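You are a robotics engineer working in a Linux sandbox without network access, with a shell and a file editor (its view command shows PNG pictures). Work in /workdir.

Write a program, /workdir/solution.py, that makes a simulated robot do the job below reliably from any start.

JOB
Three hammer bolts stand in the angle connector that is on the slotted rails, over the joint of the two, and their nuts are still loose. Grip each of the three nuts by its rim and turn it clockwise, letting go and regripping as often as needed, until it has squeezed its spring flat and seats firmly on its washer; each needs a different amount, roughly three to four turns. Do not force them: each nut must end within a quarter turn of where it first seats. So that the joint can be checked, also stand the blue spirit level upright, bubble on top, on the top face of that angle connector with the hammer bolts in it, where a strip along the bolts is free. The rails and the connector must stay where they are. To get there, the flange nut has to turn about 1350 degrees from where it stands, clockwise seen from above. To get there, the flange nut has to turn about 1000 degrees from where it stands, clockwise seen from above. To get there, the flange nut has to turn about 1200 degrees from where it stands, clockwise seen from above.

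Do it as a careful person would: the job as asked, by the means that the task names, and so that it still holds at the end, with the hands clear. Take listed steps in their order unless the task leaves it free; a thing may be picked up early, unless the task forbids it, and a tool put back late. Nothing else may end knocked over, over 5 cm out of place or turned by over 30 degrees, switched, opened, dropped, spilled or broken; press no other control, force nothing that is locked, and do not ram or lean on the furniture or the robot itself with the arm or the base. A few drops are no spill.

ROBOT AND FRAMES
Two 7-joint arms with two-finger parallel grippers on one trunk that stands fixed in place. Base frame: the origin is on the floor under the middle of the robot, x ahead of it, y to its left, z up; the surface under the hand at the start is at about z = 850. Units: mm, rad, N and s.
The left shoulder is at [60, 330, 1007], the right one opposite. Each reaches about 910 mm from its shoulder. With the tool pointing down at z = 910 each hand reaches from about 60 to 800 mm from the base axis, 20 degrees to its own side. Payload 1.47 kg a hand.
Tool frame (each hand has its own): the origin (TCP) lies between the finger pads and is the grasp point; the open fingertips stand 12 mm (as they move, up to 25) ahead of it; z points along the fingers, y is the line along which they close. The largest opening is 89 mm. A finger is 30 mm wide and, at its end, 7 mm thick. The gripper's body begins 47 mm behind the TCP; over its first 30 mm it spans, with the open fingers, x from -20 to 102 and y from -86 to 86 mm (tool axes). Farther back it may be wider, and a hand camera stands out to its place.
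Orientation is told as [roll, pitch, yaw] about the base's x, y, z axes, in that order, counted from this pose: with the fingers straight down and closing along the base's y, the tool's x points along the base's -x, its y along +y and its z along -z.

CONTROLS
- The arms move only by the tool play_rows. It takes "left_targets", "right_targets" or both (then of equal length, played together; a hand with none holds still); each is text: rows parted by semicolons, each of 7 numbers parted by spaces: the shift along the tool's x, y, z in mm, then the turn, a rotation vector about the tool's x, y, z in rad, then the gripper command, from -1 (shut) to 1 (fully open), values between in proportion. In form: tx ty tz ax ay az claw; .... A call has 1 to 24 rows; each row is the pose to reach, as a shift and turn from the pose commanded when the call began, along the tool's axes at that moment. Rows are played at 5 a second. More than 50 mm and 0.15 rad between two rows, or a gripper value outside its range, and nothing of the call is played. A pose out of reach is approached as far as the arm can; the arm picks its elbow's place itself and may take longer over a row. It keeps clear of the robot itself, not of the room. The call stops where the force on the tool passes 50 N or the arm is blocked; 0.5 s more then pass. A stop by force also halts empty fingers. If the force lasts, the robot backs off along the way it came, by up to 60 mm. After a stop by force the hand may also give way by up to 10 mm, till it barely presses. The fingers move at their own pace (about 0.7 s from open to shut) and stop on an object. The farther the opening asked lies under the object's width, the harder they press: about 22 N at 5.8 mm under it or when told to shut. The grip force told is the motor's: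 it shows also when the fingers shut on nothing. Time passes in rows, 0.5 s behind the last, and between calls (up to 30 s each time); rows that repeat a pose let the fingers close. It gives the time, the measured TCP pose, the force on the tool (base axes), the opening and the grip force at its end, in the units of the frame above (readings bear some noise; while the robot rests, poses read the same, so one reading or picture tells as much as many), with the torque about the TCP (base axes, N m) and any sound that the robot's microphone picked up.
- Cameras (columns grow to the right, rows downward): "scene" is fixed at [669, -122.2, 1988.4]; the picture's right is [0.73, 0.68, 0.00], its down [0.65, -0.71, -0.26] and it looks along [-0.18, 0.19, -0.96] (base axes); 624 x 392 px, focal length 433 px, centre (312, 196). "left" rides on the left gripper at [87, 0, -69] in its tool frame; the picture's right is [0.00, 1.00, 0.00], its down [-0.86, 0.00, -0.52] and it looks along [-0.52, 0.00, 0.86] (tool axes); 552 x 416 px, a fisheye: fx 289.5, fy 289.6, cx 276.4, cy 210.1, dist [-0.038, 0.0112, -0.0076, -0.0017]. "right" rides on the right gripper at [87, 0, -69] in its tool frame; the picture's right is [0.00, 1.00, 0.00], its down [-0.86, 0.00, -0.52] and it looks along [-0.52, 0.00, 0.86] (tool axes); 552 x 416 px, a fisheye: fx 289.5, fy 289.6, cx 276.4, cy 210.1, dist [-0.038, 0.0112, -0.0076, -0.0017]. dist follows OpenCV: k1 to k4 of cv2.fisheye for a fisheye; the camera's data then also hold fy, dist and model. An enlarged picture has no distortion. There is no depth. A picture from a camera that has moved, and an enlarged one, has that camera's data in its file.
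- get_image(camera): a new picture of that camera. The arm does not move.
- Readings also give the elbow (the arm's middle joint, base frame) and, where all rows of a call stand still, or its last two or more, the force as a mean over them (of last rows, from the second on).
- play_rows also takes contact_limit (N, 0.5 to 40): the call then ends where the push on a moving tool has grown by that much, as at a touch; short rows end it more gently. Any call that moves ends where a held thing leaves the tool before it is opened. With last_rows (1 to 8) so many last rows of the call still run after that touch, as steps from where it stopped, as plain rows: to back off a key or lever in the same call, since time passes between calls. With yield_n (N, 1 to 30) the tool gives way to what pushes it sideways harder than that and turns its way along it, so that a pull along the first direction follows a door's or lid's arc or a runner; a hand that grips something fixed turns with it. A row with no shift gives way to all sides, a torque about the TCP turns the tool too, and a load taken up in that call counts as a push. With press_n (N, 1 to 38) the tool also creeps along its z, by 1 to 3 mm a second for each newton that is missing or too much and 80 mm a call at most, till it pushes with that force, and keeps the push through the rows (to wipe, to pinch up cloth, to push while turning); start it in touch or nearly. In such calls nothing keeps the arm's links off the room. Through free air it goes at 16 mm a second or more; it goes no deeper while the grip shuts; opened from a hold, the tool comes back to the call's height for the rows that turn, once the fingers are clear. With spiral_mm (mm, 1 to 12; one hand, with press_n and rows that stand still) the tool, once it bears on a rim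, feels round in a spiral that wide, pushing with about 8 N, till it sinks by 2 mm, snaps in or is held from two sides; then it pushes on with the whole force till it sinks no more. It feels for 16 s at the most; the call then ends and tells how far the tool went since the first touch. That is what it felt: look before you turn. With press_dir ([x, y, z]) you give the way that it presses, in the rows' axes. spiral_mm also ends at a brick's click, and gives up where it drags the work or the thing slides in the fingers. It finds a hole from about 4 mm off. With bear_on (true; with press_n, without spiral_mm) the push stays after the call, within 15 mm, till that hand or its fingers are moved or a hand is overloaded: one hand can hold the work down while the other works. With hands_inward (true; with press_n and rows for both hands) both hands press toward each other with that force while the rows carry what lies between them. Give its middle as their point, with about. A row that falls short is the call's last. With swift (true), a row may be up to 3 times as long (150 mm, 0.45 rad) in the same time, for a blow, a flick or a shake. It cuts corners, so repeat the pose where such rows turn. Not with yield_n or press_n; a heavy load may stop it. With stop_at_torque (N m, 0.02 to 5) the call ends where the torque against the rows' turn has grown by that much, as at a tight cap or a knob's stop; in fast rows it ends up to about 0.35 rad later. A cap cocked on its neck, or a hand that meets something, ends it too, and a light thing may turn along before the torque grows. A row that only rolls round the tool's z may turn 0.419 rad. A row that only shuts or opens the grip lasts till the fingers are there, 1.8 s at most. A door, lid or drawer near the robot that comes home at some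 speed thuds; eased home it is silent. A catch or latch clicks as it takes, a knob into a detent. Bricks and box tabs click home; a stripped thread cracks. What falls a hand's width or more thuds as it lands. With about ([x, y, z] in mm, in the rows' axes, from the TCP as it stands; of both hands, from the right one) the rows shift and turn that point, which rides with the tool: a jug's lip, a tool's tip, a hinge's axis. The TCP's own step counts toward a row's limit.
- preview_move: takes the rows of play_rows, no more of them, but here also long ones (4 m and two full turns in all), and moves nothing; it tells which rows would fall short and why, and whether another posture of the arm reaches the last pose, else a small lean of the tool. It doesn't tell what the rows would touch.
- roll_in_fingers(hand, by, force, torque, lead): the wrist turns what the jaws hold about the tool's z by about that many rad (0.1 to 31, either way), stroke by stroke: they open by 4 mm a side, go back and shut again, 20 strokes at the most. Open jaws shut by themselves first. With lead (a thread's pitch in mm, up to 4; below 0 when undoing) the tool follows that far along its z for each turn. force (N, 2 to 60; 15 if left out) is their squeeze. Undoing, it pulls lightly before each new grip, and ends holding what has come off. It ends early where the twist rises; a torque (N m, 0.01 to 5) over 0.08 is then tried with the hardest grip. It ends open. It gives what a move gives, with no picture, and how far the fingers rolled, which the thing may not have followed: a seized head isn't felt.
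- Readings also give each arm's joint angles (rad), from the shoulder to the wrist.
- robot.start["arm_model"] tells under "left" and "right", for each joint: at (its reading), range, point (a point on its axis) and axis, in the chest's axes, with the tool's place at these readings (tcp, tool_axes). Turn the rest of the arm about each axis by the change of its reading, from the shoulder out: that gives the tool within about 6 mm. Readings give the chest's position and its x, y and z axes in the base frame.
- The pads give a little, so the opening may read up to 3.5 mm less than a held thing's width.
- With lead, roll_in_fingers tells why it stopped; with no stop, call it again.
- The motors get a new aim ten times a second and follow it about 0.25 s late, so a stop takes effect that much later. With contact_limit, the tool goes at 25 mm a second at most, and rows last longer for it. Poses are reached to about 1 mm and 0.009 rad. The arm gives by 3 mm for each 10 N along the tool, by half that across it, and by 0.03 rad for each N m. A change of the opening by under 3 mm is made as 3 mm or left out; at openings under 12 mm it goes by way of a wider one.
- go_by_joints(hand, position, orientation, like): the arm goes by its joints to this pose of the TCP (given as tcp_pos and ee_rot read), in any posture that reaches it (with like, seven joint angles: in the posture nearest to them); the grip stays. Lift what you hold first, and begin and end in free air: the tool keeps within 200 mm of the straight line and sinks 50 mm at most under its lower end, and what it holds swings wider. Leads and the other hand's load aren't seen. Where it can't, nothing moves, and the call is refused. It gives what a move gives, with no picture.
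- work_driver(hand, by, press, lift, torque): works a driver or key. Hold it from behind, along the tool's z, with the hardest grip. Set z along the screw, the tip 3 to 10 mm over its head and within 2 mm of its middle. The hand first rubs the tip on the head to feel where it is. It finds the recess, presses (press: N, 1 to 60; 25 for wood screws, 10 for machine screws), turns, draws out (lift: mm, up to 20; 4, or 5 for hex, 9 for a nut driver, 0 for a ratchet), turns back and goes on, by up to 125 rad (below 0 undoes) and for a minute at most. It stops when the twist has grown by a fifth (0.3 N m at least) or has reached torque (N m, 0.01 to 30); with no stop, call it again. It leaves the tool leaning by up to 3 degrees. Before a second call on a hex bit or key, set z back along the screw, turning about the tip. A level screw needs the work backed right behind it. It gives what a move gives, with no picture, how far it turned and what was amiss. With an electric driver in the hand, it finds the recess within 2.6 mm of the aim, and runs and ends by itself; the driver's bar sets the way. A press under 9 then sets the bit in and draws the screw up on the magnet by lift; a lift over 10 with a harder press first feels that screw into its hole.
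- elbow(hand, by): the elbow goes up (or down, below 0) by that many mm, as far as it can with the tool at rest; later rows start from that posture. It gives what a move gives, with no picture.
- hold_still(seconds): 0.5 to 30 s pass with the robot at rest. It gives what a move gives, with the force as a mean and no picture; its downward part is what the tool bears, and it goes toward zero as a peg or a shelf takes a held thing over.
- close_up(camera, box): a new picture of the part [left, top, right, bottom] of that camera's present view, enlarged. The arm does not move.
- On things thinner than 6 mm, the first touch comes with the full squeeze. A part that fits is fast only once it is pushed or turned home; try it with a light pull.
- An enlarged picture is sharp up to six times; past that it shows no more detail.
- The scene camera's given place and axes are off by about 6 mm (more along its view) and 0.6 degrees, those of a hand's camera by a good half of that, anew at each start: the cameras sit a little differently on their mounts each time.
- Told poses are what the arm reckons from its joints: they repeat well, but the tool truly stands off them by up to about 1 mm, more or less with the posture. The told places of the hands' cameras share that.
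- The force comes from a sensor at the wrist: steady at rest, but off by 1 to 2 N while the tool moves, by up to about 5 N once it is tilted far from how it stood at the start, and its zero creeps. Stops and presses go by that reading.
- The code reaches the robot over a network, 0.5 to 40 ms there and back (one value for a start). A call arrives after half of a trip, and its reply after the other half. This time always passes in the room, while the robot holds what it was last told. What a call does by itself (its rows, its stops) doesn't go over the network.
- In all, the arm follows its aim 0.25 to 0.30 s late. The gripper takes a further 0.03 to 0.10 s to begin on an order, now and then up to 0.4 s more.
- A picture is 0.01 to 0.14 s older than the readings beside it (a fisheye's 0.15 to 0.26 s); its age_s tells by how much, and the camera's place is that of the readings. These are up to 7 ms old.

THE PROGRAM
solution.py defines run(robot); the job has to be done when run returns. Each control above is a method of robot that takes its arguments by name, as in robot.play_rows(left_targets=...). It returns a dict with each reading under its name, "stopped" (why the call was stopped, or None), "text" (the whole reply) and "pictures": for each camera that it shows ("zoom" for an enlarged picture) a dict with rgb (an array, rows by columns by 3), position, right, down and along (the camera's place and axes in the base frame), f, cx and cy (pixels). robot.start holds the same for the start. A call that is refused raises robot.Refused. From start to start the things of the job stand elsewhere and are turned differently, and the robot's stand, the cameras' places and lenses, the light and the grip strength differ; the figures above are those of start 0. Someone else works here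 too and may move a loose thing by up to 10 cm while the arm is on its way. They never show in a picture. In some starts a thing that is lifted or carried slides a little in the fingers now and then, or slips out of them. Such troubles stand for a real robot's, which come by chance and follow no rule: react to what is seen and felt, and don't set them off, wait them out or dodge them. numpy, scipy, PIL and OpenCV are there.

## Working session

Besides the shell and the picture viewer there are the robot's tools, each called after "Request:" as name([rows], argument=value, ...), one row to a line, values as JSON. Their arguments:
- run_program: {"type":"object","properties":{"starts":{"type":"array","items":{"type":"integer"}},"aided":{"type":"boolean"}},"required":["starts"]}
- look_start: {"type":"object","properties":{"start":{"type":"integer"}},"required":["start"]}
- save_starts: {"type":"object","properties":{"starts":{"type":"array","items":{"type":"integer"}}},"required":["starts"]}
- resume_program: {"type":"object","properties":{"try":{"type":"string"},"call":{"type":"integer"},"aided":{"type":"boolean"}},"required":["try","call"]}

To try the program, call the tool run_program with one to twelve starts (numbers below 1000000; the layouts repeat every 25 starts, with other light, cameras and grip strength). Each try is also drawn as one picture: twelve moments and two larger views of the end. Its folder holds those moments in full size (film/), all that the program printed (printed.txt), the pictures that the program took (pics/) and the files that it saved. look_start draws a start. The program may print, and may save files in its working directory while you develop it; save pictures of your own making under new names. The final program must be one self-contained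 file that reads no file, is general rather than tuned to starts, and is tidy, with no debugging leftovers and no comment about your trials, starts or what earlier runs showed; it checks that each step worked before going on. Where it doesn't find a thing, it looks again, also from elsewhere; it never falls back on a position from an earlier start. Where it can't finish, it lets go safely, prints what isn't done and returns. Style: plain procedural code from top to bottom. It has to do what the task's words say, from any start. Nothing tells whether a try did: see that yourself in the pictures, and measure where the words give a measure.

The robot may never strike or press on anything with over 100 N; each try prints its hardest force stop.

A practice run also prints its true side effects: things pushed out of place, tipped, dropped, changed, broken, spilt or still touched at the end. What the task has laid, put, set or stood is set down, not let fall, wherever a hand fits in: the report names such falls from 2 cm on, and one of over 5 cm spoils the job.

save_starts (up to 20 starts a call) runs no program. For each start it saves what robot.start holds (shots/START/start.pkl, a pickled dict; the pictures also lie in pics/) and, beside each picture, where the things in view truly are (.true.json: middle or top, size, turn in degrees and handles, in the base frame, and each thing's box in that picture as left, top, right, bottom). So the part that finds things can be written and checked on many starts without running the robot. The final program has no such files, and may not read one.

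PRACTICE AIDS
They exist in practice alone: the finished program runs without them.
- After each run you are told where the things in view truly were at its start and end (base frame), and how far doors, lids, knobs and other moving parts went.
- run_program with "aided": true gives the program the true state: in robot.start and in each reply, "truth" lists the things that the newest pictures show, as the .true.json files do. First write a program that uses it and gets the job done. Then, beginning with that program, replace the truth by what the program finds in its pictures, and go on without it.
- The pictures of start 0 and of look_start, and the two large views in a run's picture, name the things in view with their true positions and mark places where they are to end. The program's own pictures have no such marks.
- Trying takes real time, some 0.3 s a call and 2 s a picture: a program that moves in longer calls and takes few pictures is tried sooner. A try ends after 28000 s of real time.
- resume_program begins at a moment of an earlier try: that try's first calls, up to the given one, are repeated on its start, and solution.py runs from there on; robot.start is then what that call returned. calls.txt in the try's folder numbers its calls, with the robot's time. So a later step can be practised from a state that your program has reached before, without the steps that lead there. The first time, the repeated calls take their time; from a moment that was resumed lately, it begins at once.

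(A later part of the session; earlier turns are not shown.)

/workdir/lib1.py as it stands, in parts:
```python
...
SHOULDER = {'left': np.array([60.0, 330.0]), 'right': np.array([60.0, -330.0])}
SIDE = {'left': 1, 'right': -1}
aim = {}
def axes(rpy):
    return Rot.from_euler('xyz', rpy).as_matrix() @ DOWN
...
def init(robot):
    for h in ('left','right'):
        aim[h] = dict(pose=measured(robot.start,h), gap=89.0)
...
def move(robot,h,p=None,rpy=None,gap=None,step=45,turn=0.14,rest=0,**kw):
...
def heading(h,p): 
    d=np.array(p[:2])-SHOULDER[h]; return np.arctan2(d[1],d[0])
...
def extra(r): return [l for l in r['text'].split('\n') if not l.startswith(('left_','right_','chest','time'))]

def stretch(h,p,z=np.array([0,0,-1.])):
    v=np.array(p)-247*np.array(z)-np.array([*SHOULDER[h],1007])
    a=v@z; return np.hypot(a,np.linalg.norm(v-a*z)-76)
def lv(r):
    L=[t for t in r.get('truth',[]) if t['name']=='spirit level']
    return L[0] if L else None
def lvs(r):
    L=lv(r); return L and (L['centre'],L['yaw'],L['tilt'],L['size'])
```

Request:
run_program(starts=[0,4,9], aided=true)

```text
start 0: the program ran to its end; ended at 42 s after 28 calls; force stops 0; side effects: none; picture: runs/008_start0/film.png
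truly, at the start (base frame, mm): flange nut middle [453.0, -52.0, 975.0], turned to 700.0 degrees (shut 0.0, open 2051.0); flange nut middle [451.0, 48.0, 974.0], turned to 1050.0 degrees (shut 0.0, open 2051.0); flange nut middle [450.0, 148.0, 975.0], turned to 850.0 degrees (shut 0.0, open 2051.0); spirit level middle [821.0, 218.0, 876.0], turned 130.0 degrees; angle connector middle [434.0, 123.0, 916.0], turned 90.0 degrees; sprung washer middle [453.0, -52.0, 961.0], slid to 8.0 (shut 0.0, open 18.0); hammer bolt middle [453.0, -52.0, 965.0], turned 91.0 degrees; sprung washer middle [451.0, 48.0, 961.0], slid to 8.0 (shut 0.0, open 18.0); hammer bolt middle [451.0, 48.0, 965.0], turned 91.0 degrees; sprung washer middle [450.0, 148.0, 961.0], slid to 8.0 (shut 0.0, open 18.0); hammer bolt middle [450.0, 148.0, 965.0], turned 90.0 degrees; slotted rail middle [455.0, -192.0, 900.0], turned 91.0 degrees
truly, at the end (base frame, mm): flange nut middle [453.0, -52.0, 975.0], turned to 700.0 degrees (shut 0.0, open 2051.0); flange nut middle [451.0, 48.0, 974.0], turned to 1050.0 degrees (shut 0.0, open 2051.0); flange nut middle [450.0, 148.0, 975.0], turned to 850.0 degrees (shut 0.0, open 2051.0); spirit level middle [414.0, 123.0, 984.0], turned 90.0 degrees; angle connector middle [434.0, 123.0, 916.0], turned 90.0 degrees; sprung washer middle [450.0, 148.0, 961.0], slid to 8.0 (shut 0.0, open 18.0); hammer bolt middle [450.0, 148.0, 965.0], turned 90.0 degrees; sprung washer middle [451.0, 48.0, 961.0], slid to 8.0 (shut 0.0, open 18.0); hammer bolt middle [451.0, 48.0, 965.0], turned 91.0 degrees; sprung washer middle [453.0, -52.0, 961.0], slid to 8.0 (shut 0.0, open 18.0); hammer bolt middle [453.0, -52.0, 965.0], turned 91.0 degrees; slotted rail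 middle [450.0, 391.0, 900.0], turned 90.0 degrees; slotted rail middle [455.0, -192.0, 900.0], turned 91.0 degrees; impact wrench middle [577.0, -529.0, 993.0], turned -95.0 degrees; pack release key middle [522.0, -524.0, 921.0], slid to -0.0 (shut 0.0, open 4.0)
truly, parts that move: flange nut turns from 0 (shut) to 2051 (open) degrees: 700 at the start, 700 to 700 on the way, 700 at the end; flange nut turns from 0 (shut) to 2051 (open) degrees: 1050 at the start, 1050 to 1050 on the way, 1050 at the end; flange nut turns from 0 (shut) to 2051 (open) degrees: 850 at the start, 850 to 850 on the way, 850 at the end; sprung washer slides from 0 (shut) to 18 (open) mm: 8 at the start, 8 to 8 on the way, 8 at the end; direction switch slides from -5 (shut) to 5 (open) mm: 5 at the start, 5 to 5 on the way, 5 at the end; pack release key slides from 0 (shut) to 4 (open) mm: -0 at the start, -0 to -0 on the way, -0 at the end; wrench trigger slides from 0 (shut) to 8 (open) mm: -0 at the start, -0 to -0 on the way, -0 at the end
[450.0, 22.0, 52.0])  
up t 23.3 [586.0, 293.4, 1039.3] [-0.002, -0.004, 1.571] F [0.5, -0.2, -0.3] T [0.03, 0.1, 0.02] o 49.7 0.2 | ([588.0, 184.0, 876.0], 90.0, 0, [450.0, 22.0, 52.0])  
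left 0
over t 24.5 [529.8, 200.0, 1047.7] [-0.002, -0.005, 1.571] F [0.2, -0.5, -0.4] T [0.05, 0.04, -0.01] o 69.6 0.1 | ([588.0, 184.0, 876.0], 90.0, 0, [450.0, 22.0, 52.0])  
above t 25.7 [588.0, 184.8, 933.6] [0.003, -0.002, 1.571] F [0.5, 0.5, -0.1] T [-0.06, 0.08, 0.0] o 69.6 0.1 | ([588.0, 184.0, 876.0], 90.0, 0, [450.0, 22.0, 52.0])  
   ([588.0, 184.0, 876.0], 90.0, 0, [450.0, 22.0, 52.0])
down t 28.1 [587.5, 183.5, 887.7] [0.002, 0.0, 1.571] F [0.3, 0.3, -0.1] T [-0.03, 0.05, 0.0] o 69.6 0.0 | ([588.0, 184.0, 876.0], 90.0, 0, [450.0, 22.0, 52.0])  
shut t 29.2 [587.3, 183.5, 887.7] [0.0, 0.0, 1.57] F [0.1, 0.1, -0.2] T [0.0, 0.04, 0.02] o 22.1 21.7 | ([587.0, 184.0, 876.0], 90.0, 0, [450.0, 22.0, 52.0])  
lift15 t 30.6 [588.2, 184.4, 902.9] [0.002, 0.0, 1.57] F [0.4, 0.3, -4.3] T [-0.04, 0.05, 0.0] o 22.1 21.9 | ([588.0, 184.0, 891.0], 90.0, 0, [450.0, 22.0, 52.0])  
lift t 32.6 [587.8, 184.5, 1052.6] [0.002, 0.0, 1.57] F [0.2, 0.0, -4.2] T [0.01, 0.04, 0.0] o 22.1 21.5 | ([588.0, 184.0, 1041.0], 90.0, 0, [450.0, 22.0, 52.0])  
carried t 35.0 [413.8, 123.3, 1052.9] [0.002, 0.0, 1.57] F [0.0, 0.1, -4.3] T [-0.01, -0.01, 0.0] o 22.1 21.9 | ([413.0, 123.0, 1041.0], 90.0, 0, [450.0, 22.0, 52.0])  
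   ([414.0, 123.0, 1041.0], 90.0, 0, [450.0, 22.0, 52.0])
low t 37.5 [413.7, 123.2, 1003.4] [0.002, 0.0, 1.57] F [0.2, -0.3, -4.5] T [0.06, 0.03, 0.01] o 22.1 21.7 | ([414.0, 123.0, 992.0], 90.0, 0, [450.0, 22.0, 52.0])  
set t 39.5 [414.3, 123.3, 995.8] [0.0, 0.0, 1.57] F [0.2, 0.0, -2.9] T [0.01, 0.03, 0.04] o 22.1 21.8 | ([414.0, 123.0, 984.0], 90.0, 0, [450.0, 22.0, 52.0]) stopped in row 7 (left hand): the force on the tool changed by as much as was asked; the commanded pose now lies on the row's line, as far along as the tool got ["stopped in row 7 (left hand): the force on the tool changed by as much as was asked; the commanded pose now lies on the row's line, as far along as the tool got"]
open t 40.5 [414.3, 123.3, 995.9] [0.0, 0.0, 1.57] F [0.1, 0.1, -0.3] T [-0.03, 0.02, 0.01] o 29.5 0.0 | ([414.0, 123.0, 984.0], 90.0, 0, [450.0, 22.0, 52.0])  
up t 41.6 [413.0, 123.6, 1115.7] [-0.003, 0.005, 1.571] F [0.4, 0.0, -0.5] T [0.02, 0.07, 0.01] o 29.5 0.1 | ([414.0, 123.0, 984.0], 90.0, 0, [450.0, 22.0, 52.0])  
   ([414.0, 123.0, 984.0], 90.0, 0, [450.0, 22.0, 52.0])

start 4: the program ran to its end; ended at 70 s after 57 calls; force stops 0; side effects: none; picture: runs/008_start4/film.png
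truly, at the start (base frame, mm): flange nut middle [503.0, -202.0, 975.0], turned to 700.0 degrees (shut 0.0, open 2051.0); flange nut middle [501.0, -102.0, 974.0], turned to 1050.0 degrees (shut 0.0, open 2051.0); flange nut middle [500.0, -2.0, 975.0], turned to 850.0 degrees (shut 0.0, open 2051.0); spirit level middle [833.0, 91.0, 876.0], turned 117.0 degrees; angle connector middle [484.0, -27.0, 916.0], turned 90.0 degrees; sprung washer middle [500.0, -2.0, 961.0], slid to 8.0 (shut 0.0, open 18.0); sprung washer middle [501.0, -102.0, 961.0], slid to 8.0 (shut 0.0, open 18.0); hammer bolt middle [501.0, -102.0, 965.0], turned 91.0 degrees; sprung washer middle [503.0, -202.0, 961.0], slid to 8.0 (shut 0.0, open 18.0); hammer bolt middle [503.0, -202.0, 965.0], turned 91.0 degrees
truly, at the end (base frame, mm): flange nut middle [503.0, -202.0, 975.0], turned to 700.0 degrees (shut 0.0, open 2051.0); flange nut middle [501.0, -102.0, 974.0], turned to 1050.0 degrees (shut 0.0, open 2051.0); flange nut middle [500.0, -2.0, 975.0], turned to 850.0 degrees (shut 0.0, open 2051.0); spirit level middle [637.0, 33.0, 876.0], turned 90.0 degrees; angle connector middle [484.0, -27.0, 916.0], turned 90.0 degrees; sprung washer middle [500.0, -2.0, 961.0], slid to 8.0 (shut 0.0, open 18.0); hammer bolt middle [500.0, -2.0, 965.0], turned 90.0 degrees; sprung washer middle [501.0, -102.0, 961.0], slid to 8.0 (shut 0.0, open 18.0); hammer bolt middle [501.0, -102.0, 965.0], turned 91.0 degrees; slotted rail middle [500.0, 241.0, 900.0], turned 90.0 degrees; sprung washer middle [503.0, -202.0, 961.0], slid to 8.0 (shut 0.0, open 18.0); slotted rail middle [505.0, -342.0, 900.0], turned 91.0 degrees
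truly, parts that move: flange nut turns from 0 (shut) to 2051 (open) degrees: 700 at the start, 700 to 700 on the way, 700 at the end; flange nut turns from 0 (shut) to 2051 (open) degrees: 1050 at the start, 1050 to 1050 on the way, 1050 at the end; flange nut turns from 0 (shut) to 2051 (open) degrees: 850 at the start, 850 to 850 on the way, 850 at the end; sprung washer slides from 0 (shut) to 18 (open) mm: 8 at the start, 8 to 8 on the way, 8 at the end
06, -0.03, 0.0] o 69.6 0.1 | ([637.0, 33.0, 876.0], 90.0, 0, [450.0, 22.0, 52.0])  
   ([637.0, 33.0, 876.0], 90.0, 0, [450.0, 22.0, 52.0])
down t 51.6 [637.4, 37.3, 887.7] [0.0, 0.002, 1.569] F [-0.3, 0.0, 0.0] T [0.0, -0.04, 0.0] o 69.6 0.0 | ([637.0, 33.0, 876.0], 90.0, 0, [450.0, 22.0, 52.0])  
shut t 52.8 [637.2, 37.3, 887.5] [0.002, 0.002, 1.569] F [-0.6, 0.1, -0.1] T [-0.01, 0.02, 0.02] o 22.0 25.0 | ([637.0, 33.0, 876.0], 90.0, 0, [450.0, 22.0, 52.0])  
swung t 53.6 [636.1, 38.3, 887.7] [0.002, 0.002, 1.569] F [-0.1, 0.0, -3.7] T [-0.03, 0.0, -0.01] o 22.0 25.2 | ([636.0, 34.0, 876.0], 90.0, 0, [450.0, 22.0, 52.0])  
pulled t 54.4 [636.5, 38.2, 888.1] [0.0, 0.0, 1.569] F [0.0, -0.1, -3.9] T [0.02, 0.0, 0.0] o 22.0 25.0 | ([637.0, 34.0, 877.0], 90.0, 0, [450.0, 22.0, 52.0])  
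open t 56.6 [637.3, 38.2, 888.0] [0.0, 0.002, 1.569] F [-0.1, 0.1, 0.0] T [-0.04, -0.02, 0.0] o 49.6 0.0 | ([637.0, 34.0, 876.0], 90.0, 0, [450.0, 22.0, 52.0])  
up t 58.0 [636.3, 38.3, 1039.3] [0.0, 0.002, 1.569] F [-0.2, -0.1, -0.7] T [0.0, -0.03, 0.01] o 49.6 0.1 | ([637.0, 34.0, 876.0], 90.0, 0, [450.0, 22.0, 52.0])  
left -5
over t 59.6 [583.6, 66.2, 1048.3] [-0.002, 0.002, 1.569] F [-0.1, 0.0, 0.1] T [0.0, -0.02, 0.0] o 69.6 0.1 | ([637.0, 34.0, 876.0], 90.0, 0, [450.0, 22.0, 52.0])  
above t 60.8 [638.2, 38.7, 934.6] [-0.002, 0.004, 1.569] F [-0.3, 0.2, 0.1] T [-0.03, -0.05, -0.01] o 69.6 0.2 | ([637.0, 34.0, 876.0], 90.0, 0, [450.0, 22.0, 52.0])  
   ([637.0, 34.0, 876.0], 90.0, 0, [450.0, 22.0, 52.0])
down t 63.2 [636.5, 39.1, 887.3] [-0.002, 0.002, 1.569] F [0.1, 0.2, 0.0] T [-0.03, 0.02, 0.0] o 69.6 0.0 | ([637.0, 34.0, 876.0], 90.0, 0, [450.0, 22.0, 52.0])  
shut t 64.6 [636.7, 39.2, 887.3] [-0.002, 0.002, 1.569] F [0.0, 0.2, -0.2] T [-0.05, 0.0, 0.0] o 22.0 24.9 | ([637.0, 34.0, 876.0], 90.0, 0, [450.0, 22.0, 52.0])  
swung t 65.4 [636.3, 39.3, 887.3] [0.0, 0.002, 1.569] F [0.2, 0.2, -3.9] T [-0.08, 0.01, 0.03] o 22.0 24.7 | ([636.0, 34.0, 876.0], 90.0, 0, [450.0, 22.0, 52.0])  
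pulled t 66.2 [637.2, 38.3, 888.0] [-0.002, 0.002, 1.569] F [0.1, 0.1, -4.2] T [-0.01, 0.02, 0.0] o 22.0 24.9 | ([637.0, 33.0, 877.0], 90.0, 0, [450.0, 22.0, 52.0])  
open t 68.0 [636.8, 37.9, 888.0] [0.002, -0.005, 1.578] F [0.2, 0.1, -0.2] T [-0.02, 0.03, 0.01] o 49.6 0.1 | ([637.0, 33.0, 876.0], 90.0, 0, [450.0, 22.0, 52.0])  
up t 69.5 [636.8, 38.1, 1040.4] [0.002, -0.004, 1.578] F [-0.1, -0.2, 0.1] T [0.02, 0.0, 0.01] o 49.6 0.0 | ([637.0, 33.0, 876.0], 90.0, 0, [450.0, 22.0, 52.0])

start 9: the program ran to its end; ended at 26 s after 17 calls; force stops 0; side effects: none; picture: runs/008_start9/film.png
truly, at the start (base frame, mm): flange nut middle [453.0, -52.0, 975.0], turned to 700.0 degrees (shut 0.0, open 2051.0); flange nut middle [451.0, 48.0, 974.0], turned to 1050.0 degrees (shut 0.0, open 2051.0); flange nut middle [450.0, 148.0, 975.0], turned to 850.0 degrees (shut 0.0, open 2051.0); spirit level middle [601.0, -37.0, 876.0], turned 87.0 degrees; angle connector middle [434.0, 123.0, 916.0], turned 90.0 degrees; sprung washer middle [453.0, -52.0, 961.0], slid to 8.0 (shut 0.0, open 18.0); hammer bolt middle [453.0, -52.0, 965.0], turned 91.0 degrees; sprung washer middle [450.0, 148.0, 961.0], slid to 8.0 (shut 0.0, open 18.0); hammer bolt middle [450.0, 148.0, 965.0], turned 90.0 degrees; sprung washer middle [451.0, 48.0, 961.0], slid to 8.0 (shut 0.0, open 18.0); hammer bolt middle [451.0, 48.0, 965.0], turned 91.0 degrees; slotted rail middle [455.0, -192.0, 900.0], turned 91.0 degrees
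truly, at the end (base frame, mm): flange nut middle [453.0, -52.0, 975.0], turned to 700.0 degrees (shut 0.0, open 2051.0); flange nut middle [451.0, 48.0, 974.0], turned to 1050.0 degrees (shut 0.0, open 2051.0); flange nut middle [450.0, 148.0, 975.0], turned to 850.0 degrees (shut 0.0, open 2051.0); spirit level middle [607.0, -36.0, 876.0], turned 88.0 degrees; angle connector middle [434.0, 123.0, 916.0], turned 90.0 degrees; sprung washer middle [450.0, 148.0, 961.0], slid to 8.0 (shut 0.0, open 18.0); hammer bolt middle [450.0, 148.0, 965.0], turned 90.0 degrees; sprung washer middle [451.0, 48.0, 961.0], slid to 8.0 (shut 0.0, open 18.0); hammer bolt middle [451.0, 48.0, 965.0], turned 91.0 degrees; sprung washer middle [453.0, -52.0, 961.0], slid to 8.0 (shut 0.0, open 18.0); hammer bolt middle [453.0, -52.0, 965.0], turned 91.0 degrees; slotted rail middle [450.0, 391.0, 900.0], turned 90.0 degrees; slotted rail middle [455.0, -192.0, 900.0], turned 91.0 degrees
truly, parts that move: flange nut turns from 0 (shut) to 2051 (open) degrees: 700 at the start, 700 to 700 on the way, 700 at the end; flange nut turns from 0 (shut) to 2051 (open) degrees: 1050 at the start, 1050 to 1050 on the way, 1050 at the end; flange nut turns from 0 (shut) to 2051 (open) degrees: 850 at the start, 850 to 850 on the way, 850 at the end; sprung washer slides from 0 (shut) to 18 (open) mm: 8 at the start, -0 to 8 on the way, 8 at the end; direction switch slides from -5 (shut) to 5 (open) mm: 5 at the start, 5 to 5 on the way, 5 at the end; pack release key slides from 0 (shut) to 4 (open) mm: -0 at the start, -0 to -0 on the way, -0 at the end; wrench trigger slides from 0 (shut) to 8 (open) mm: -0 at the start, -0 to -0 on the way, -0 at the end; flange nut turns from 0 (shut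) to 3703 (open) degrees: -0 at the start, -0 to -0 on the way, -0 at the end
 [0.002, 0.003, -0.003] F [-0.1, 0.3, 0.2] T [-0.04, -0.02, 0.0] o 88.8 0.0 | ([601.0, -37.0, 876.0], 87.0, 0, [450.0, 22.0, 52.0])  
park t 3.9 [249.3, -399.2, 1198.9] [0.003, 0.0, 0.001] F [-0.1, 0.6, 0.2] T [-0.07, -0.02, 0.0] o 88.8 0.0 | ([601.0, -37.0, 876.0], 87.0, 0, [450.0, 22.0, 52.0])  
right 0
over t 7.7 [548.7, -66.0, 1049.4] [-0.004, -0.002, -1.623] F [0.0, -0.2, 0.1] T [0.03, 0.0, 0.0] o 69.9 0.0 | ([601.0, -37.0, 876.0], 87.0, 0, [450.0, 22.0, 52.0])  
above t 9.0 [601.2, -37.4, 932.3] [-0.002, 0.0, -1.625] F [0.0, -0.1, -0.2] T [0.01, -0.01, 0.0] o 69.9 0.0 | ([601.0, -37.0, 876.0], 87.0, 0, [450.0, 22.0, 52.0])  
   ([601.0, -37.0, 876.0], 87.0, 0, [450.0, 22.0, 52.0])
down t 11.3 [601.0, -37.3, 888.4] [0.0, 0.0, -1.623] F [0.0, 0.0, 0.2] T [0.0, 0.01, 0.0] o 69.9 0.1 | ([601.0, -37.0, 876.0], 87.0, 0, [450.0, 22.0, 52.0])  
shut t 13.3 [601.1, -37.3, 888.6] [0.0, 0.002, -1.625] F [0.1, 0.0, 0.1] T [-0.01, 0.0, -0.02] o 21.9 25.0 | ([601.0, -37.0, 876.0], 87.0, 0, [450.0, 22.0, 52.0])  
lift15 t 14.6 [601.1, -37.0, 902.5] [0.0, 0.0, -1.623] F [0.0, 0.0, -4.0] T [0.0, 0.0, 0.0] o 21.9 24.8 | ([601.0, -37.0, 890.0], 87.0, 0, [450.0, 22.0, 52.0])  
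lift t 15.9 [601.3, -37.0, 1000.2] [0.0, 0.0, -1.623] F [0.5, -0.1, 0.0] T [0.01, 0.08, -0.01] o 0.0 19.0 | ([607.0, -36.0, 876.0], 88.0, 0, [450.0, 22.0, 52.0]) stopped in row 4 (right hand): the held thing left the tool; the commanded pose is now the measured one ['stopped in row 4 (right hand): the held thing left the tool; the commanded pose is now the measured one']
carried t 18.6 [414.0, 123.3, 1053.4] [-0.003, 0.005, -1.574] F [-0.1, -0.1, -0.2] T [0.02, -0.01, 0.0] o 0.0 19.4 | ([607.0, -36.0, 876.0], 88.0, 0, [450.0, 22.0, 52.0])  
   ([607.0, -36.0, 876.0], 88.0, 0, [450.0, 22.0, 52.0])
low t 21.2 [414.2, 122.6, 1003.6] [-0.003, 0.005, -1.574] F [0.0, -0.3, 0.1] T [0.04, 0.01, 0.0] o 0.0 19.4 | ([607.0, -36.0, 876.0], 88.0, 0, [450.0, 22.0, 52.0])  
set t 23.5 [414.1, 123.1, 986.1] [-0.003, 0.005, -1.574] F [0.2, -0.1, 0.0] T [0.0, 0.04, 0.0] o 0.0 19.3 | ([607.0, -36.0, 876.0], 88.0, 0, [450.0, 22.0, 52.0])  
open t 24.7 [414.0, 123.1, 986.3] [-0.003, 0.005, -1.574] F [0.0, -0.2, 0.5] T [0.03, 0.03, 0.0] o 30.0 0.1 | ([607.0, -36.0, 876.0], 88.0, 0, [450.0, 22.0, 52.0])  
up t 25.8 [413.9, 122.5, 1115.4] [0.002, 0.0, -1.574] F [0.4, 0.0, -0.5] T [0.0, 0.05, 0.0] o 30.0 0.0 | ([607.0, -36.0, 876.0], 88.0, 0, [450.0, 22.0, 52.0])  
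   ([607.0, -36.0, 876.0], 88.0, 0, [450.0, 22.0, 52.0])
```

```bash
cd /workdir; for d in $(ls -d runs/*|tail -3); do echo == $d; cut -c1-330 $d/printed.txt | sed 's/, \[450.0, 22.0, 52.0\]//'; done
```

```text
== runs/008_start0
([821.0, 218.0, 876.0], 130.0, 0)
park t 2.6 [250.4, 399.4, 1200.4] [0.0, 0.0, 0.0] F [0.2, 0.0, -0.1] T [0.0, 0.03, 0.01] o 88.8 0.0 | ([821.0, 218.0, 876.0], 130.0, 0)  
park t 5.6 [250.0, -400.2, 1199.8] [0.0, 0.0, 0.0] F [0.2, 0.1, -0.4] T [-0.02, 0.03, -0.02] o 88.8 0.1 | ([821.0, 218.0, 876.0], 130.0, 0)  
left 110
over t 9.6 [691.0, 304.0, 1049.2] [0.0, -0.005, 2.269] F [0.3, -0.1, 0.3] T [0.0, 0.05, 0.01] o 70.1 0.1 | ([821.0, 218.0, 876.0], 130.0, 0)  
above t 10.9 [750.3, 302.7, 932.6] [0.004, -0.002, 2.272] F [0.3, 0.4, -0.8] T [-0.03, 0.02, 0.01] o 70.1 0.1 | ([821.0, 218.0, 876.0], 130.0, 0)  
   ([821.0, 218.0, 876.0], 130.0, 0)
down t 13.5 [750.5, 302.5, 888.0] [0.002, 0.0, 2.27] F [0.3, 0.0, -0.1] T [0.0, 0.04, 0.01] o 70.1 0.0 | ([821.0, 218.0, 876.0], 130.0, 0)  
shut t 15.4 [750.4, 302.3, 887.8] [0.004, 0.0, 2.27] F [0.6, -0.2, 0.0] T [-0.03, 0.05, 0.0] o 22.1 21.9 | ([821.0, 218.0, 876.0], 130.0, 0)  
swung t 18.0 [750.7, 302.8, 888.8] [0.002, -0.004, 1.573] F [0.3, -0.1, -1.9] T [0.09, 0.03, 0.06] o 22.1 21.7 | ([751.0, 193.0, 877.0], 90.0, 0)  
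pulled t 19.9 [586.8, 293.6, 888.1] [0.002, -0.005, 1.573] F [0.3, -0.2, -1.8] T [0.18, 0.03, 0.05] o 22.1 22.0 | ([587.0, 184.0, 876.0], 90.0, 0)  
open t 21.9 [587.3, 293.6, 888.1] [0.0, -0.005, 1.571] F [0.3, 0.0, -0.1] T [0.01, 0.06, 0.0] o 49.7 0.2 | ([588.0, 184.0, 876.0], 90.0, 0)  
up t 23.3 [586.0, 293.4, 1039.3] [-0.002, -0.004, 1.571] F [0.5, -0.2, -0.3] T [0.03, 0.1, 0.02] o 49.7 0.2 | ([588.0, 184.0, 876.0], 90.0, 0)  
left 0
over t 24.5 [529.8, 200.0, 1047.7] [-0.002, -0.005, 1.571] F [0.2, -0.5, -0.4] T [0.05, 0.04, -0.01] o 69.6 0.1 | ([588.0, 184.0, 876.0], 90.0, 0)  
above t 25.7 [588.0, 184.8, 933.6] [0.003, -0.002, 1.571] F [0.5, 0.5, -0.1] T [-0.06, 0.08, 0.0] o 69.6 0.1 | ([588.0, 184.0, 876.0], 90.0, 0)  
   ([588.0, 184.0, 876.0], 90.0, 0)
down t 28.1 [587.5, 183.5, 887.7] [0.002, 0.0, 1.571] F [0.3, 0.3, -0.1] T [-0.03, 0.05, 0.0] o 69.6 0.0 | ([588.0, 184.0, 876.0], 90.0, 0)  
shut t 29.2 [587.3, 183.5, 887.7] [0.0, 0.0, 1.57] F [0.1, 0.1, -0.2] T [0.0, 0.04, 0.02] o 22.1 21.7 | ([587.0, 184.0, 876.0], 90.0, 0)  
lift15 t 30.6 [588.2, 184.4, 902.9] [0.002, 0.0, 1.57] F [0.4, 0.3, -4.3] T [-0.04, 0.05, 0.0] o 22.1 21.9 | ([588.0, 184.0, 891.0], 90.0, 0)  
lift t 32.6 [587.8, 184.5, 1052.6] [0.002, 0.0, 1.57] F [0.2, 0.0, -4.2] T [0.01, 0.04, 0.0] o 22.1 21.5 | ([588.0, 184.0, 1041.0], 90.0, 0)  
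carried t 35.0 [413.8, 123.3, 1052.9] [0.002, 0.0, 1.57] F [0.0, 0.1, -4.3] T [-0.01, -0.01, 0.0] o 22.1 21.9 | ([413.0, 123.0, 1041.0], 90.0, 0)  
   ([414.0, 123.0, 1041.0], 90.0, 0)
low t 37.5 [413.7, 123.2, 1003.4] [0.002, 0.0, 1.57] F [0.2, -0.3, -4.5] T [0.06, 0.03, 0.01] o 22.1 21.7 | ([414.0, 123.0, 992.0], 90.0, 0)  
set t 39.5 [414.3, 123.3, 995.8] [0.0, 0.0, 1.57] F [0.2, 0.0, -2.9] T [0.01, 0.03, 0.04] o 22.1 21.8 | ([414.0, 123.0, 984.0], 90.0, 0) stopped in row 7 (left hand): the force on the tool changed by as much as was asked; the commanded pose now lies on the row's line, as far along as the tool got ["stopped i
open t 40.5 [414.3, 123.3, 995.9] [0.0, 0.0, 1.57] F [0.1, 0.1, -0.3] T [-0.03, 0.02, 0.01] o 29.5 0.0 | ([414.0, 123.0, 984.0], 90.0, 0)  
up t 41.6 [413.0, 123.6, 1115.7] [-0.003, 0.005, 1.571] F [0.4, 0.0, -0.5] T [0.02, 0.07, 0.01] o 29.5 0.1 | ([414.0, 123.0, 984.0], 90.0, 0)  
   ([414.0, 123.0, 984.0], 90.0, 0)
== runs/008_start4
([833.0, 91.0, 876.0], 117.0, 0)
park t 3.1 [250.2, 399.5, 1200.1] [0.0, 0.0, 0.0] F [0.3, -0.1, 0.4] T [0.0, 0.04, 0.01] o 88.7 0.1 | ([833.0, 91.0, 876.0], 117.0, 0)  
park t 5.0 [249.7, -401.0, 1199.4] [0.002, 0.0, 0.0] F [0.0, -0.3, 0.3] T [0.05, 0.01, 0.01] o 88.7 0.0 | ([833.0, 91.0, 876.0], 117.0, 0)  
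left 190
over t 8.8 [686.9, 266.1, 1047.6] [0.0, 0.002, 2.042] F [-0.3, 0.2, -0.2] T [-0.03, -0.05, 0.0] o 69.9 0.1 | ([833.0, 91.0, 876.0], 117.0, 0)  
above t 10.1 [746.7, 260.4, 932.4] [0.003, -0.002, 2.042] F [0.0, 0.2, -0.1] T [-0.03, 0.0, 0.01] o 69.9 0.1 | ([833.0, 91.0, 876.0], 117.0, 0)  
   ([833.0, 91.0, 876.0], 117.0, 0)
down t 13.3 [746.3, 259.8, 888.0] [0.002, 0.0, 2.041] F [-0.1, -0.1, 0.1] T [0.0, -0.02, 0.02] o 69.9 0.1 | ([833.0, 91.0, 876.0], 117.0, 0)  
shut t 14.5 [746.3, 260.0, 887.5] [0.002, -0.002, 2.041] F [0.1, 0.2, -0.1] T [0.02, 0.0, 0.0] o 22.0 24.3 | ([832.0, 90.0, 876.0], 117.0, 0)  
swung t 17.1 [747.2, 260.3, 890.4] [0.0, -0.007, 1.574] F [-0.3, -0.4, -3.3] T [0.34, 0.0, -0.06] o 22.0 25.2 | ([748.0, 70.0, 878.0], 90.0, 0)  
pulled t 18.9 [636.7, 223.5, 890.8] [0.007, 0.0, 1.567] F [0.1, 0.1, -3.3] T [0.34, 0.03, 0.0] o 22.0 24.8 | ([636.0, 33.0, 878.0], 90.0, 0)  
open t 21.7 [637.2, 223.4, 888.6] [-0.005, 0.001, 1.571] F [0.0, -0.3, 0.1] T [0.03, -0.01, 0.01] o 49.6 0.1 | ([637.0, 33.0, 876.0], 90.0, 0)  
up t 23.1 [636.8, 223.2, 1039.4] [-0.002, 0.0, 1.571] F [0.0, -0.2, -0.7] T [0.01, 0.0, 0.01] o 49.6 0.1 | ([637.0, 33.0, 876.0], 90.0, 0)  
left -5
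over t 24.5 [583.7, 64.8, 1048.0] [-0.003, -0.002, 1.573] F [0.0, 0.0, 0.1] T [0.01, 0.0, 0.02] o 69.6 0.1 | ([637.0, 33.0, 876.0], 90.0, 0)  
above t 25.8 [636.9, 38.0, 932.4] [0.0, 0.0, 1.571] F [-0.2, 0.1, -0.2] T [-0.02, -0.04, 0.02] o 69.6 0.1 | ([637.0, 33.0, 876.0], 90.0, 0)  
   ([637.0, 33.0, 876.0], 90.0, 0)
down t 28.2 [637.1, 37.9, 888.5] [-0.003, 0.0, 1.571] F [0.1, -0.1, 0.2] T [-0.01, 0.02, 0.01] o 69.6 0.1 | ([637.0, 33.0, 876.0], 90.0, 0)  
shut t 29.4 [637.1, 38.0, 888.5] [-0.003, 0.0, 1.571] F [0.1, -0.1, 0.2] T [-0.01, 0.01, 0.01] o 22.0 24.6 | ([637.0, 33.0, 876.0], 90.0, 0)  
swung t 30.2 [637.1, 38.0, 888.5] [-0.003, 0.0, 1.571] F [0.5, -0.2, -1.9] T [-0.02, -0.01, 0.01] o 22.0 25.5 | ([637.0, 33.0, 876.0], 90.0, 0)  
pulled t 31.0 [637.1, 38.0, 888.5] [-0.003, 0.0, 1.571] F [0.1, -0.1, -2.4] T [-0.03, -0.01, 0.0] o 22.0 24.9 | ([637.0, 33.0, 876.0], 90.0, 0)  
open t 32.8 [637.1, 38.0, 888.7] [-0.003, 0.0, 1.571] F [0.2, -0.1, 0.1] T [0.0, 0.03, 0.02] o 49.6 0.0 | ([637.0, 33.0, 876.0], 90.0, 0)  
up t 34.2 [637.1, 37.7, 1039.0] [0.0, -0.002, 1.571] F [-0.2, 0.2, -0.6] T [-0.05, -0.02, 0.0] o 49.6 0.0 | ([637.0, 33.0, 876.0], 90.0, 0)  
left -5
over t 35.4 [583.7, 65.3, 1048.7] [0.0, 0.0, 1.571] F [-0.2, 0.2, 0.0] T [-0.05, -0.02, 0.0] o 69.6 0.0 | ([637.0, 33.0, 876.0], 90.0, 0)  
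above t 36.7 [636.8, 38.0, 931.8] [0.004, -0.003, 1.571] F [0.0, 0.1, -0.1] T [-0.03, -0.01, 0.01] o 69.6 0.1 | ([637.0, 33.0, 876.0], 90.0, 0)  
   ([637.0, 33.0, 876.0], 90.0, 0)
down t 39.1 [637.3, 37.9, 888.5] [0.002, -0.002, 1.571] F [-0.2, 0.3, 0.2] T [-0.06, -0.02, 0.01] o 69.6 0.0 | ([637.0, 33.0, 876.0], 90.0, 0)  
shut t 40.5 [637.2, 37.8, 888.7] [0.002, -0.002, 1.571] F [-0.2, 0.3, 0.2] T [-0.07, -0.02, 0.01] o 22.0 25.2 | ([637.0, 33.0, 876.0], 90.0, 0)  
swung t 41.3 [637.2, 37.8, 888.7] [0.002, -0.002, 1.571] F [0.4, 0.0, -1.8] T [-0.03, -0.04, 0.0] o 22.0 25.4 | ([637.0, 33.0, 876.0], 90.0, 0)  
pulled t 42.1 [637.2, 37.8, 888.7] [0.002, -0.002, 1.571] F [0.1, 0.1, -2.4] T [-0.05, -0.04, 0.01] o 22.0 24.7 | ([637.0, 33.0, 876.0], 90.0, 0)  
open t 43.8 [637.1, 37.9, 887.5] [0.002, -0.002, 1.571] F [-0.1, 0.3, 0.1] T [-0.06, -0.01, 0.0] o 49.6 0.0 | ([637.0, 33.0, 876.0], 90.0, 0)  
up t 45.2 [636.9, 38.2, 1039.8] [0.002, -0.002, 1.571] F [0.0, 0.0, -1.0] T [-0.02, 0.0, 0.01] o 49.6 0.1 | ([637.0, 33.0, 876.0], 90.0, 0)  
left -5
over t 46.4 [583.5, 66.0, 1048.5] [-0.002, 0.002, 1.569] F [-0.3, -0.1, 0.2] T [0.02, -0.04, 0.0] o 69.6 0.0 | ([637.0, 33.0, 876.0], 90.0, 0)  
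above t 48.4 [636.2, 37.7, 933.8] [0.0, 0.002, 1.569] F [-0.2, 0.3, -0.3] T [-0.06, -0.03, 0.0] o 69.6 0.1 | ([637.0, 33.0, 876.0], 90.0, 0)  
   ([637.0, 33.0, 876.0], 90.0, 0)
down t 51.6 [637.4, 37.3, 887.7] [0.0, 0.002, 1.569] F [-0.3, 0.0, 0.0] T [0.0, -0.04, 0.0] o 69.6 0.0 | ([637.0, 33.0, 876.0], 90.0, 0)  
shut t 52.8 [637.2, 37.3, 887.5] [0.002, 0.002, 1.569] F [-0.6, 0.1, -0.1] T [-0.01, 0.02, 0.02] o 22.0 25.0 | ([637.0, 33.0, 876.0], 90.0, 0)  
swung t 53.6 [636.1, 38.3, 887.7] [0.002, 0.002, 1.569] F [-0.1, 0.0, -3.7] T [-0.03, 0.0, -0.01] o 22.0 25.2 | ([636.0, 34.0, 876.0], 90.0, 0)  
pulled t 54.4 [636.5, 38.2, 888.1] [0.0, 0.0, 1.569] F [0.0, -0.1, -3.9] T [0.02, 0.0, 0.0] o 22.0 25.0 | ([637.0, 34.0, 877.0], 90.0, 0)  
open t 56.6 [637.3, 38.2, 888.0] [0.0, 0.002, 1.569] F [-0.1, 0.1, 0.0] T [-0.04, -0.02, 0.0] o 49.6 0.0 | ([637.0, 34.0, 876.0], 90.0, 0)  
up t 58.0 [636.3, 38.3, 1039.3] [0.0, 0.002, 1.569] F [-0.2, -0.1, -0.7] T [0.0, -0.03, 0.01] o 49.6 0.1 | ([637.0, 34.0, 876.0], 90.0, 0)  
left -5
over t 59.6 [583.6, 66.2, 1048.3] [-0.002, 0.002, 1.569] F [-0.1, 0.0, 0.1] T [0.0, -0.02, 0.0] o 69.6 0.1 | ([637.0, 34.0, 876.0], 90.0, 0)  
above t 60.8 [638.2, 38.7, 934.6] [-0.002, 0.004, 1.569] F [-0.3, 0.2, 0.1] T [-0.03, -0.05, -0.01] o 69.6 0.2 | ([637.0, 34.0, 876.0], 90.0, 0)  
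   ([637.0, 34.0, 876.0], 90.0, 0)
down t 63.2 [636.5, 39.1, 887.3] [-0.002, 0.002, 1.569] F [0.1, 0.2, 0.0] T [-0.03, 0.02, 0.0] o 69.6 0.0 | ([637.0, 34.0, 876.0], 90.0, 0)  
shut t 64.6 [636.7, 39.2, 887.3] [-0.002, 0.002, 1.569] F [0.0, 0.2, -0.2] T [-0.05, 0.0, 0.0] o 22.0 24.9 | ([637.0, 34.0, 876.0], 90.0, 0)  
swung t 65.4 [636.3, 39.3, 887.3] [0.0, 0.002, 1.569] F [0.2, 0.2, -3.9] T [-0.08, 0.01, 0.03] o 22.0 24.7 | ([636.0, 34.0, 876.0], 90.0, 0)  
pulled t 66.2 [637.2, 38.3, 888.0] [-0.002, 0.002, 1.569] F [0.1, 0.1, -4.2] T [-0.01, 0.02, 0.0] o 22.0 24.9 | ([637.0, 33.0, 877.0], 90.0, 0)  
open t 68.0 [636.8, 37.9, 888.0] [0.002, -0.005, 1.578] F [0.2, 0.1, -0.2] T [-0.02, 0.03, 0.01] o 49.6 0.1 | ([637.0, 33.0, 876.0], 90.0, 0)  
up t 69.5 [636.8, 38.1, 1040.4] [0.002, -0.004, 1.578] F [-0.1, -0.2, 0.1] T [0.02, 0.0, 0.01] o 49.6 0.0 | ([637.0, 33.0, 876.0], 90.0, 0)  
== runs/008_start9
([601.0, -37.0, 876.0], 87.0, 0)
park t 2.0 [249.7, 400.3, 1200.4] [0.002, 0.003, -0.003] F [-0.1, 0.3, 0.2] T [-0.04, -0.02, 0.0] o 88.8 0.0 | ([601.0, -37.0, 876.0], 87.0, 0)  
park t 3.9 [249.3, -399.2, 1198.9] [0.003, 0.0, 0.001] F [-0.1, 0.6, 0.2] T [-0.07, -0.02, 0.0] o 88.8 0.0 | ([601.0, -37.0, 876.0], 87.0, 0)  
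right 0
over t 7.7 [548.7, -66.0, 1049.4] [-0.004, -0.002, -1.623] F [0.0, -0.2, 0.1] T [0.03, 0.0, 0.0] o 69.9 0.0 | ([601.0, -37.0, 876.0], 87.0, 0)  
above t 9.0 [601.2, -37.4, 932.3] [-0.002, 0.0, -1.625] F [0.0, -0.1, -0.2] T [0.01, -0.01, 0.0] o 69.9 0.0 | ([601.0, -37.0, 876.0], 87.0, 0)  
   ([601.0, -37.0, 876.0], 87.0, 0)
down t 11.3 [601.0, -37.3, 888.4] [0.0, 0.0, -1.623] F [0.0, 0.0, 0.2] T [0.0, 0.01, 0.0] o 69.9 0.1 | ([601.0, -37.0, 876.0], 87.0, 0)  
shut t 13.3 [601.1, -37.3, 888.6] [0.0, 0.002, -1.625] F [0.1, 0.0, 0.1] T [-0.01, 0.0, -0.02] o 21.9 25.0 | ([601.0, -37.0, 876.0], 87.0, 0)  
lift15 t 14.6 [601.1, -37.0, 902.5] [0.0, 0.0, -1.623] F [0.0, 0.0, -4.0] T [0.0, 0.0, 0.0] o 21.9 24.8 | ([601.0, -37.0, 890.0], 87.0, 0)  
lift t 15.9 [601.3, -37.0, 1000.2] [0.0, 0.0, -1.623] F [0.5, -0.1, 0.0] T [0.01, 0.08, -0.01] o 0.0 19.0 | ([607.0, -36.0, 876.0], 88.0, 0) stopped in row 4 (right hand): the held thing left the tool; the commanded pose is now the measured one ['stopped in row 4 (right hand): the held thing left the tool; t
carried t 18.6 [414.0, 123.3, 1053.4] [-0.003, 0.005, -1.574] F [-0.1, -0.1, -0.2] T [0.02, -0.01, 0.0] o 0.0 19.4 | ([607.0, -36.0, 876.0], 88.0, 0)  
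   ([607.0, -36.0, 876.0], 88.0, 0)
low t 21.2 [414.2, 122.6, 1003.6] [-0.003, 0.005, -1.574] F [0.0, -0.3, 0.1] T [0.04, 0.01, 0.0] o 0.0 19.4 | ([607.0, -36.0, 876.0], 88.0, 0)  
set t 23.5 [414.1, 123.1, 986.1] [-0.003, 0.005, -1.574] F [0.2, -0.1, 0.0] T [0.0, 0.04, 0.0] o 0.0 19.3 | ([607.0, -36.0, 876.0], 88.0, 0)  
open t 24.7 [414.0, 123.1, 986.3] [-0.003, 0.005, -1.574] F [0.0, -0.2, 0.5] T [0.03, 0.03, 0.0] o 30.0 0.1 | ([607.0, -36.0, 876.0], 88.0, 0)  
up t 25.8 [413.9, 122.5, 1115.4] [0.002, 0.0, -1.574] F [0.4, 0.0, -0.5] T [0.0, 0.05, 0.0] o 30.0 0.0 | ([607.0, -36.0, 876.0], 88.0, 0)  
   ([607.0, -36.0, 876.0], 88.0, 0)
```

```bash
cd /workdir; cat lib1.py > solution.py; cat >> solution.py <<'EOF'
import builtins
def print(*a):
    with open('log.txt','a') as f: builtins.print(*a,file=f)
def near_yaw(h,p,a):
    mid=heading(h,p)+SIDE[h]*np.pi
    return mid+(a-mid+np.pi/2)%np.pi-np.pi/2
def say(r,h,tag):
    L=lv(r); rel=''
    if L:
        R=axes(r[h+'_ee_rot']); rel=np.round(R.T@(np.array(L['centre'])-r[h+'_tcp_pos'])).astype(int).tolist()
    print(tag,'t',r['time_s'],np.round(r[h+'_tcp_pos']).astype(int).tolist(),'Fz',r[h+'_contact_force'][2],'o',r[h+'_opening'],'|',L and (L['centre'],L['yaw'],L['tilt'],L['foot_top_z']),rel,(r['stopped'] or '')[:70],[e[:60] for e in extra(r) if 'joints allow' not in e and 'stopped' not in e] or '')
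def run(robot):
    init(robot)
    T=robot.start['truth']
    C=np.array([t for t in T if t['name']=='angle connector'][0]['centre'])
    L=lv(robot.start); print(lvs(robot.start))
    for h in SHOULDER: r=move(robot,h,[250,SIDE[h]*400,1200])
    last=None
    for attempt in range(7):
        r=robot.get_image(camera='scene')
        if lv(r) and lv(r)['centre']!=L['centre'] and attempt==0: print('MOVED EARLY',lvs(r))
        L=lv(r) or L
        if L['tilt']>10: print('TIPPED',L); return
        c=np.array(L['centre'],float); c[2]=888; a=np.radians(L['yaw']); u=np.array([np.cos(a),np.sin(a),0]); u*=np.sign(u[0])
        opts=sorted([(abs(d),stretch(h,c-d*u),h,d) for h in SHOULDER for d in [0,*range(-205,-29,5),*range(30,206,5)] if stretch(h,c-d*u+[0,0,35 if d else 170])<638])
        if not opts: print('OUT of reach'); return
        _,_,h,d=opts[0]; print(h,d)
        if last and last!=h: move(robot,last,[250,SIDE[last]*400,1200])
        last=h
        g=c-d*u; yaw=near_yaw(h,g,a)
        inw=np.array([*(SHOULDER[h]-g[:2]),0]); inw/=np.linalg.norm(inw)
        r=move(robot,h,g+60*inw+[0,0,160],[0,0,yaw],gap=70,turn=0.14); r1=r
        r=move(robot,h,g+[0,0,45]); r2=r
        r=robot.get_image(camera=h); L2=lv(r)
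        if L2 and np.linalg.norm(np.array(L2['centre'])-L['centre'])>4:
            say(r1,h,'MOVED over'); say(r2,h,'MOVED above'); move(robot,h,g+60*inw+[0,0,160]); L=L2; continue
        r=move(robot,h,g,contact_limit=6)
        r=move(robot,h,gap=0); say(r,h,'shut')
        if d:
            turn=(np.pi/2 if u[1]>0 else -np.pi/2)-np.arctan2(u[1],u[0])
            r=move(robot,h,g+[0,0,1],[0,0,yaw+turn],turn=0.08)
            if r['stopped']: say(r,h,'STOP swung')
            s=np.sign(u[1]); goal=np.array([C[0]+68+95,SIDE[h]*max(130,SIDE[h]*(g[1]+s*d))-s*d,889])
            r=move(robot,h,goal,step=25); say(r,h,'pulled')
            r=move(robot,h,gap=50)
            r=move(robot,h,goal+[0,0,150])
            continue
        goal=np.array([C[0]-20,C[1],996]); y2=near_yaw(h,goal,np.pi/2)
        lost=False
        for tag,p,y in [('lift15',g+[0,0,15],yaw),('lift',g+[0,0,165],yaw),('carried',goal+[0,0,57],y2),('low',goal+[0,0,15],y2)]:
            r=move(robot,h,p,[0,0,y],step=30,turn=0.1); say(r,h,tag)
            if r['stopped'] or r[h+'_opening']<10: lost=True; break
        if lost:
            print('LOST'); move(robot,h,gap=50); move(robot,h,[*aim[h]['pose'][:2],1060]); robot.get_image(camera=h); continue
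        r=move(robot,h,goal-[0,0,15],contact_limit=6,step=2); say(r,h,'set')
        r=move(robot,h,gap=30)
        r=move(robot,h,goal+[0,0,120]); say(r,h,'up')
        break
EOF
cat > logs.sh <<'EOF'
#!/bin/bash
n=$(ls -d runs/* | tail -1 | sed 's/_start.*//'); [ -n "$2" ] && n=runs/$2
for d in $(ls -d ${n}_* | sort -t t -k3 -n); do echo "== $d"; cat $(find $d -name log.txt) | grep -E "${1:-.}" | cut -c1-${W:-200}; done
EOF
chmod +x logs.sh
```

```text
(no output)
```

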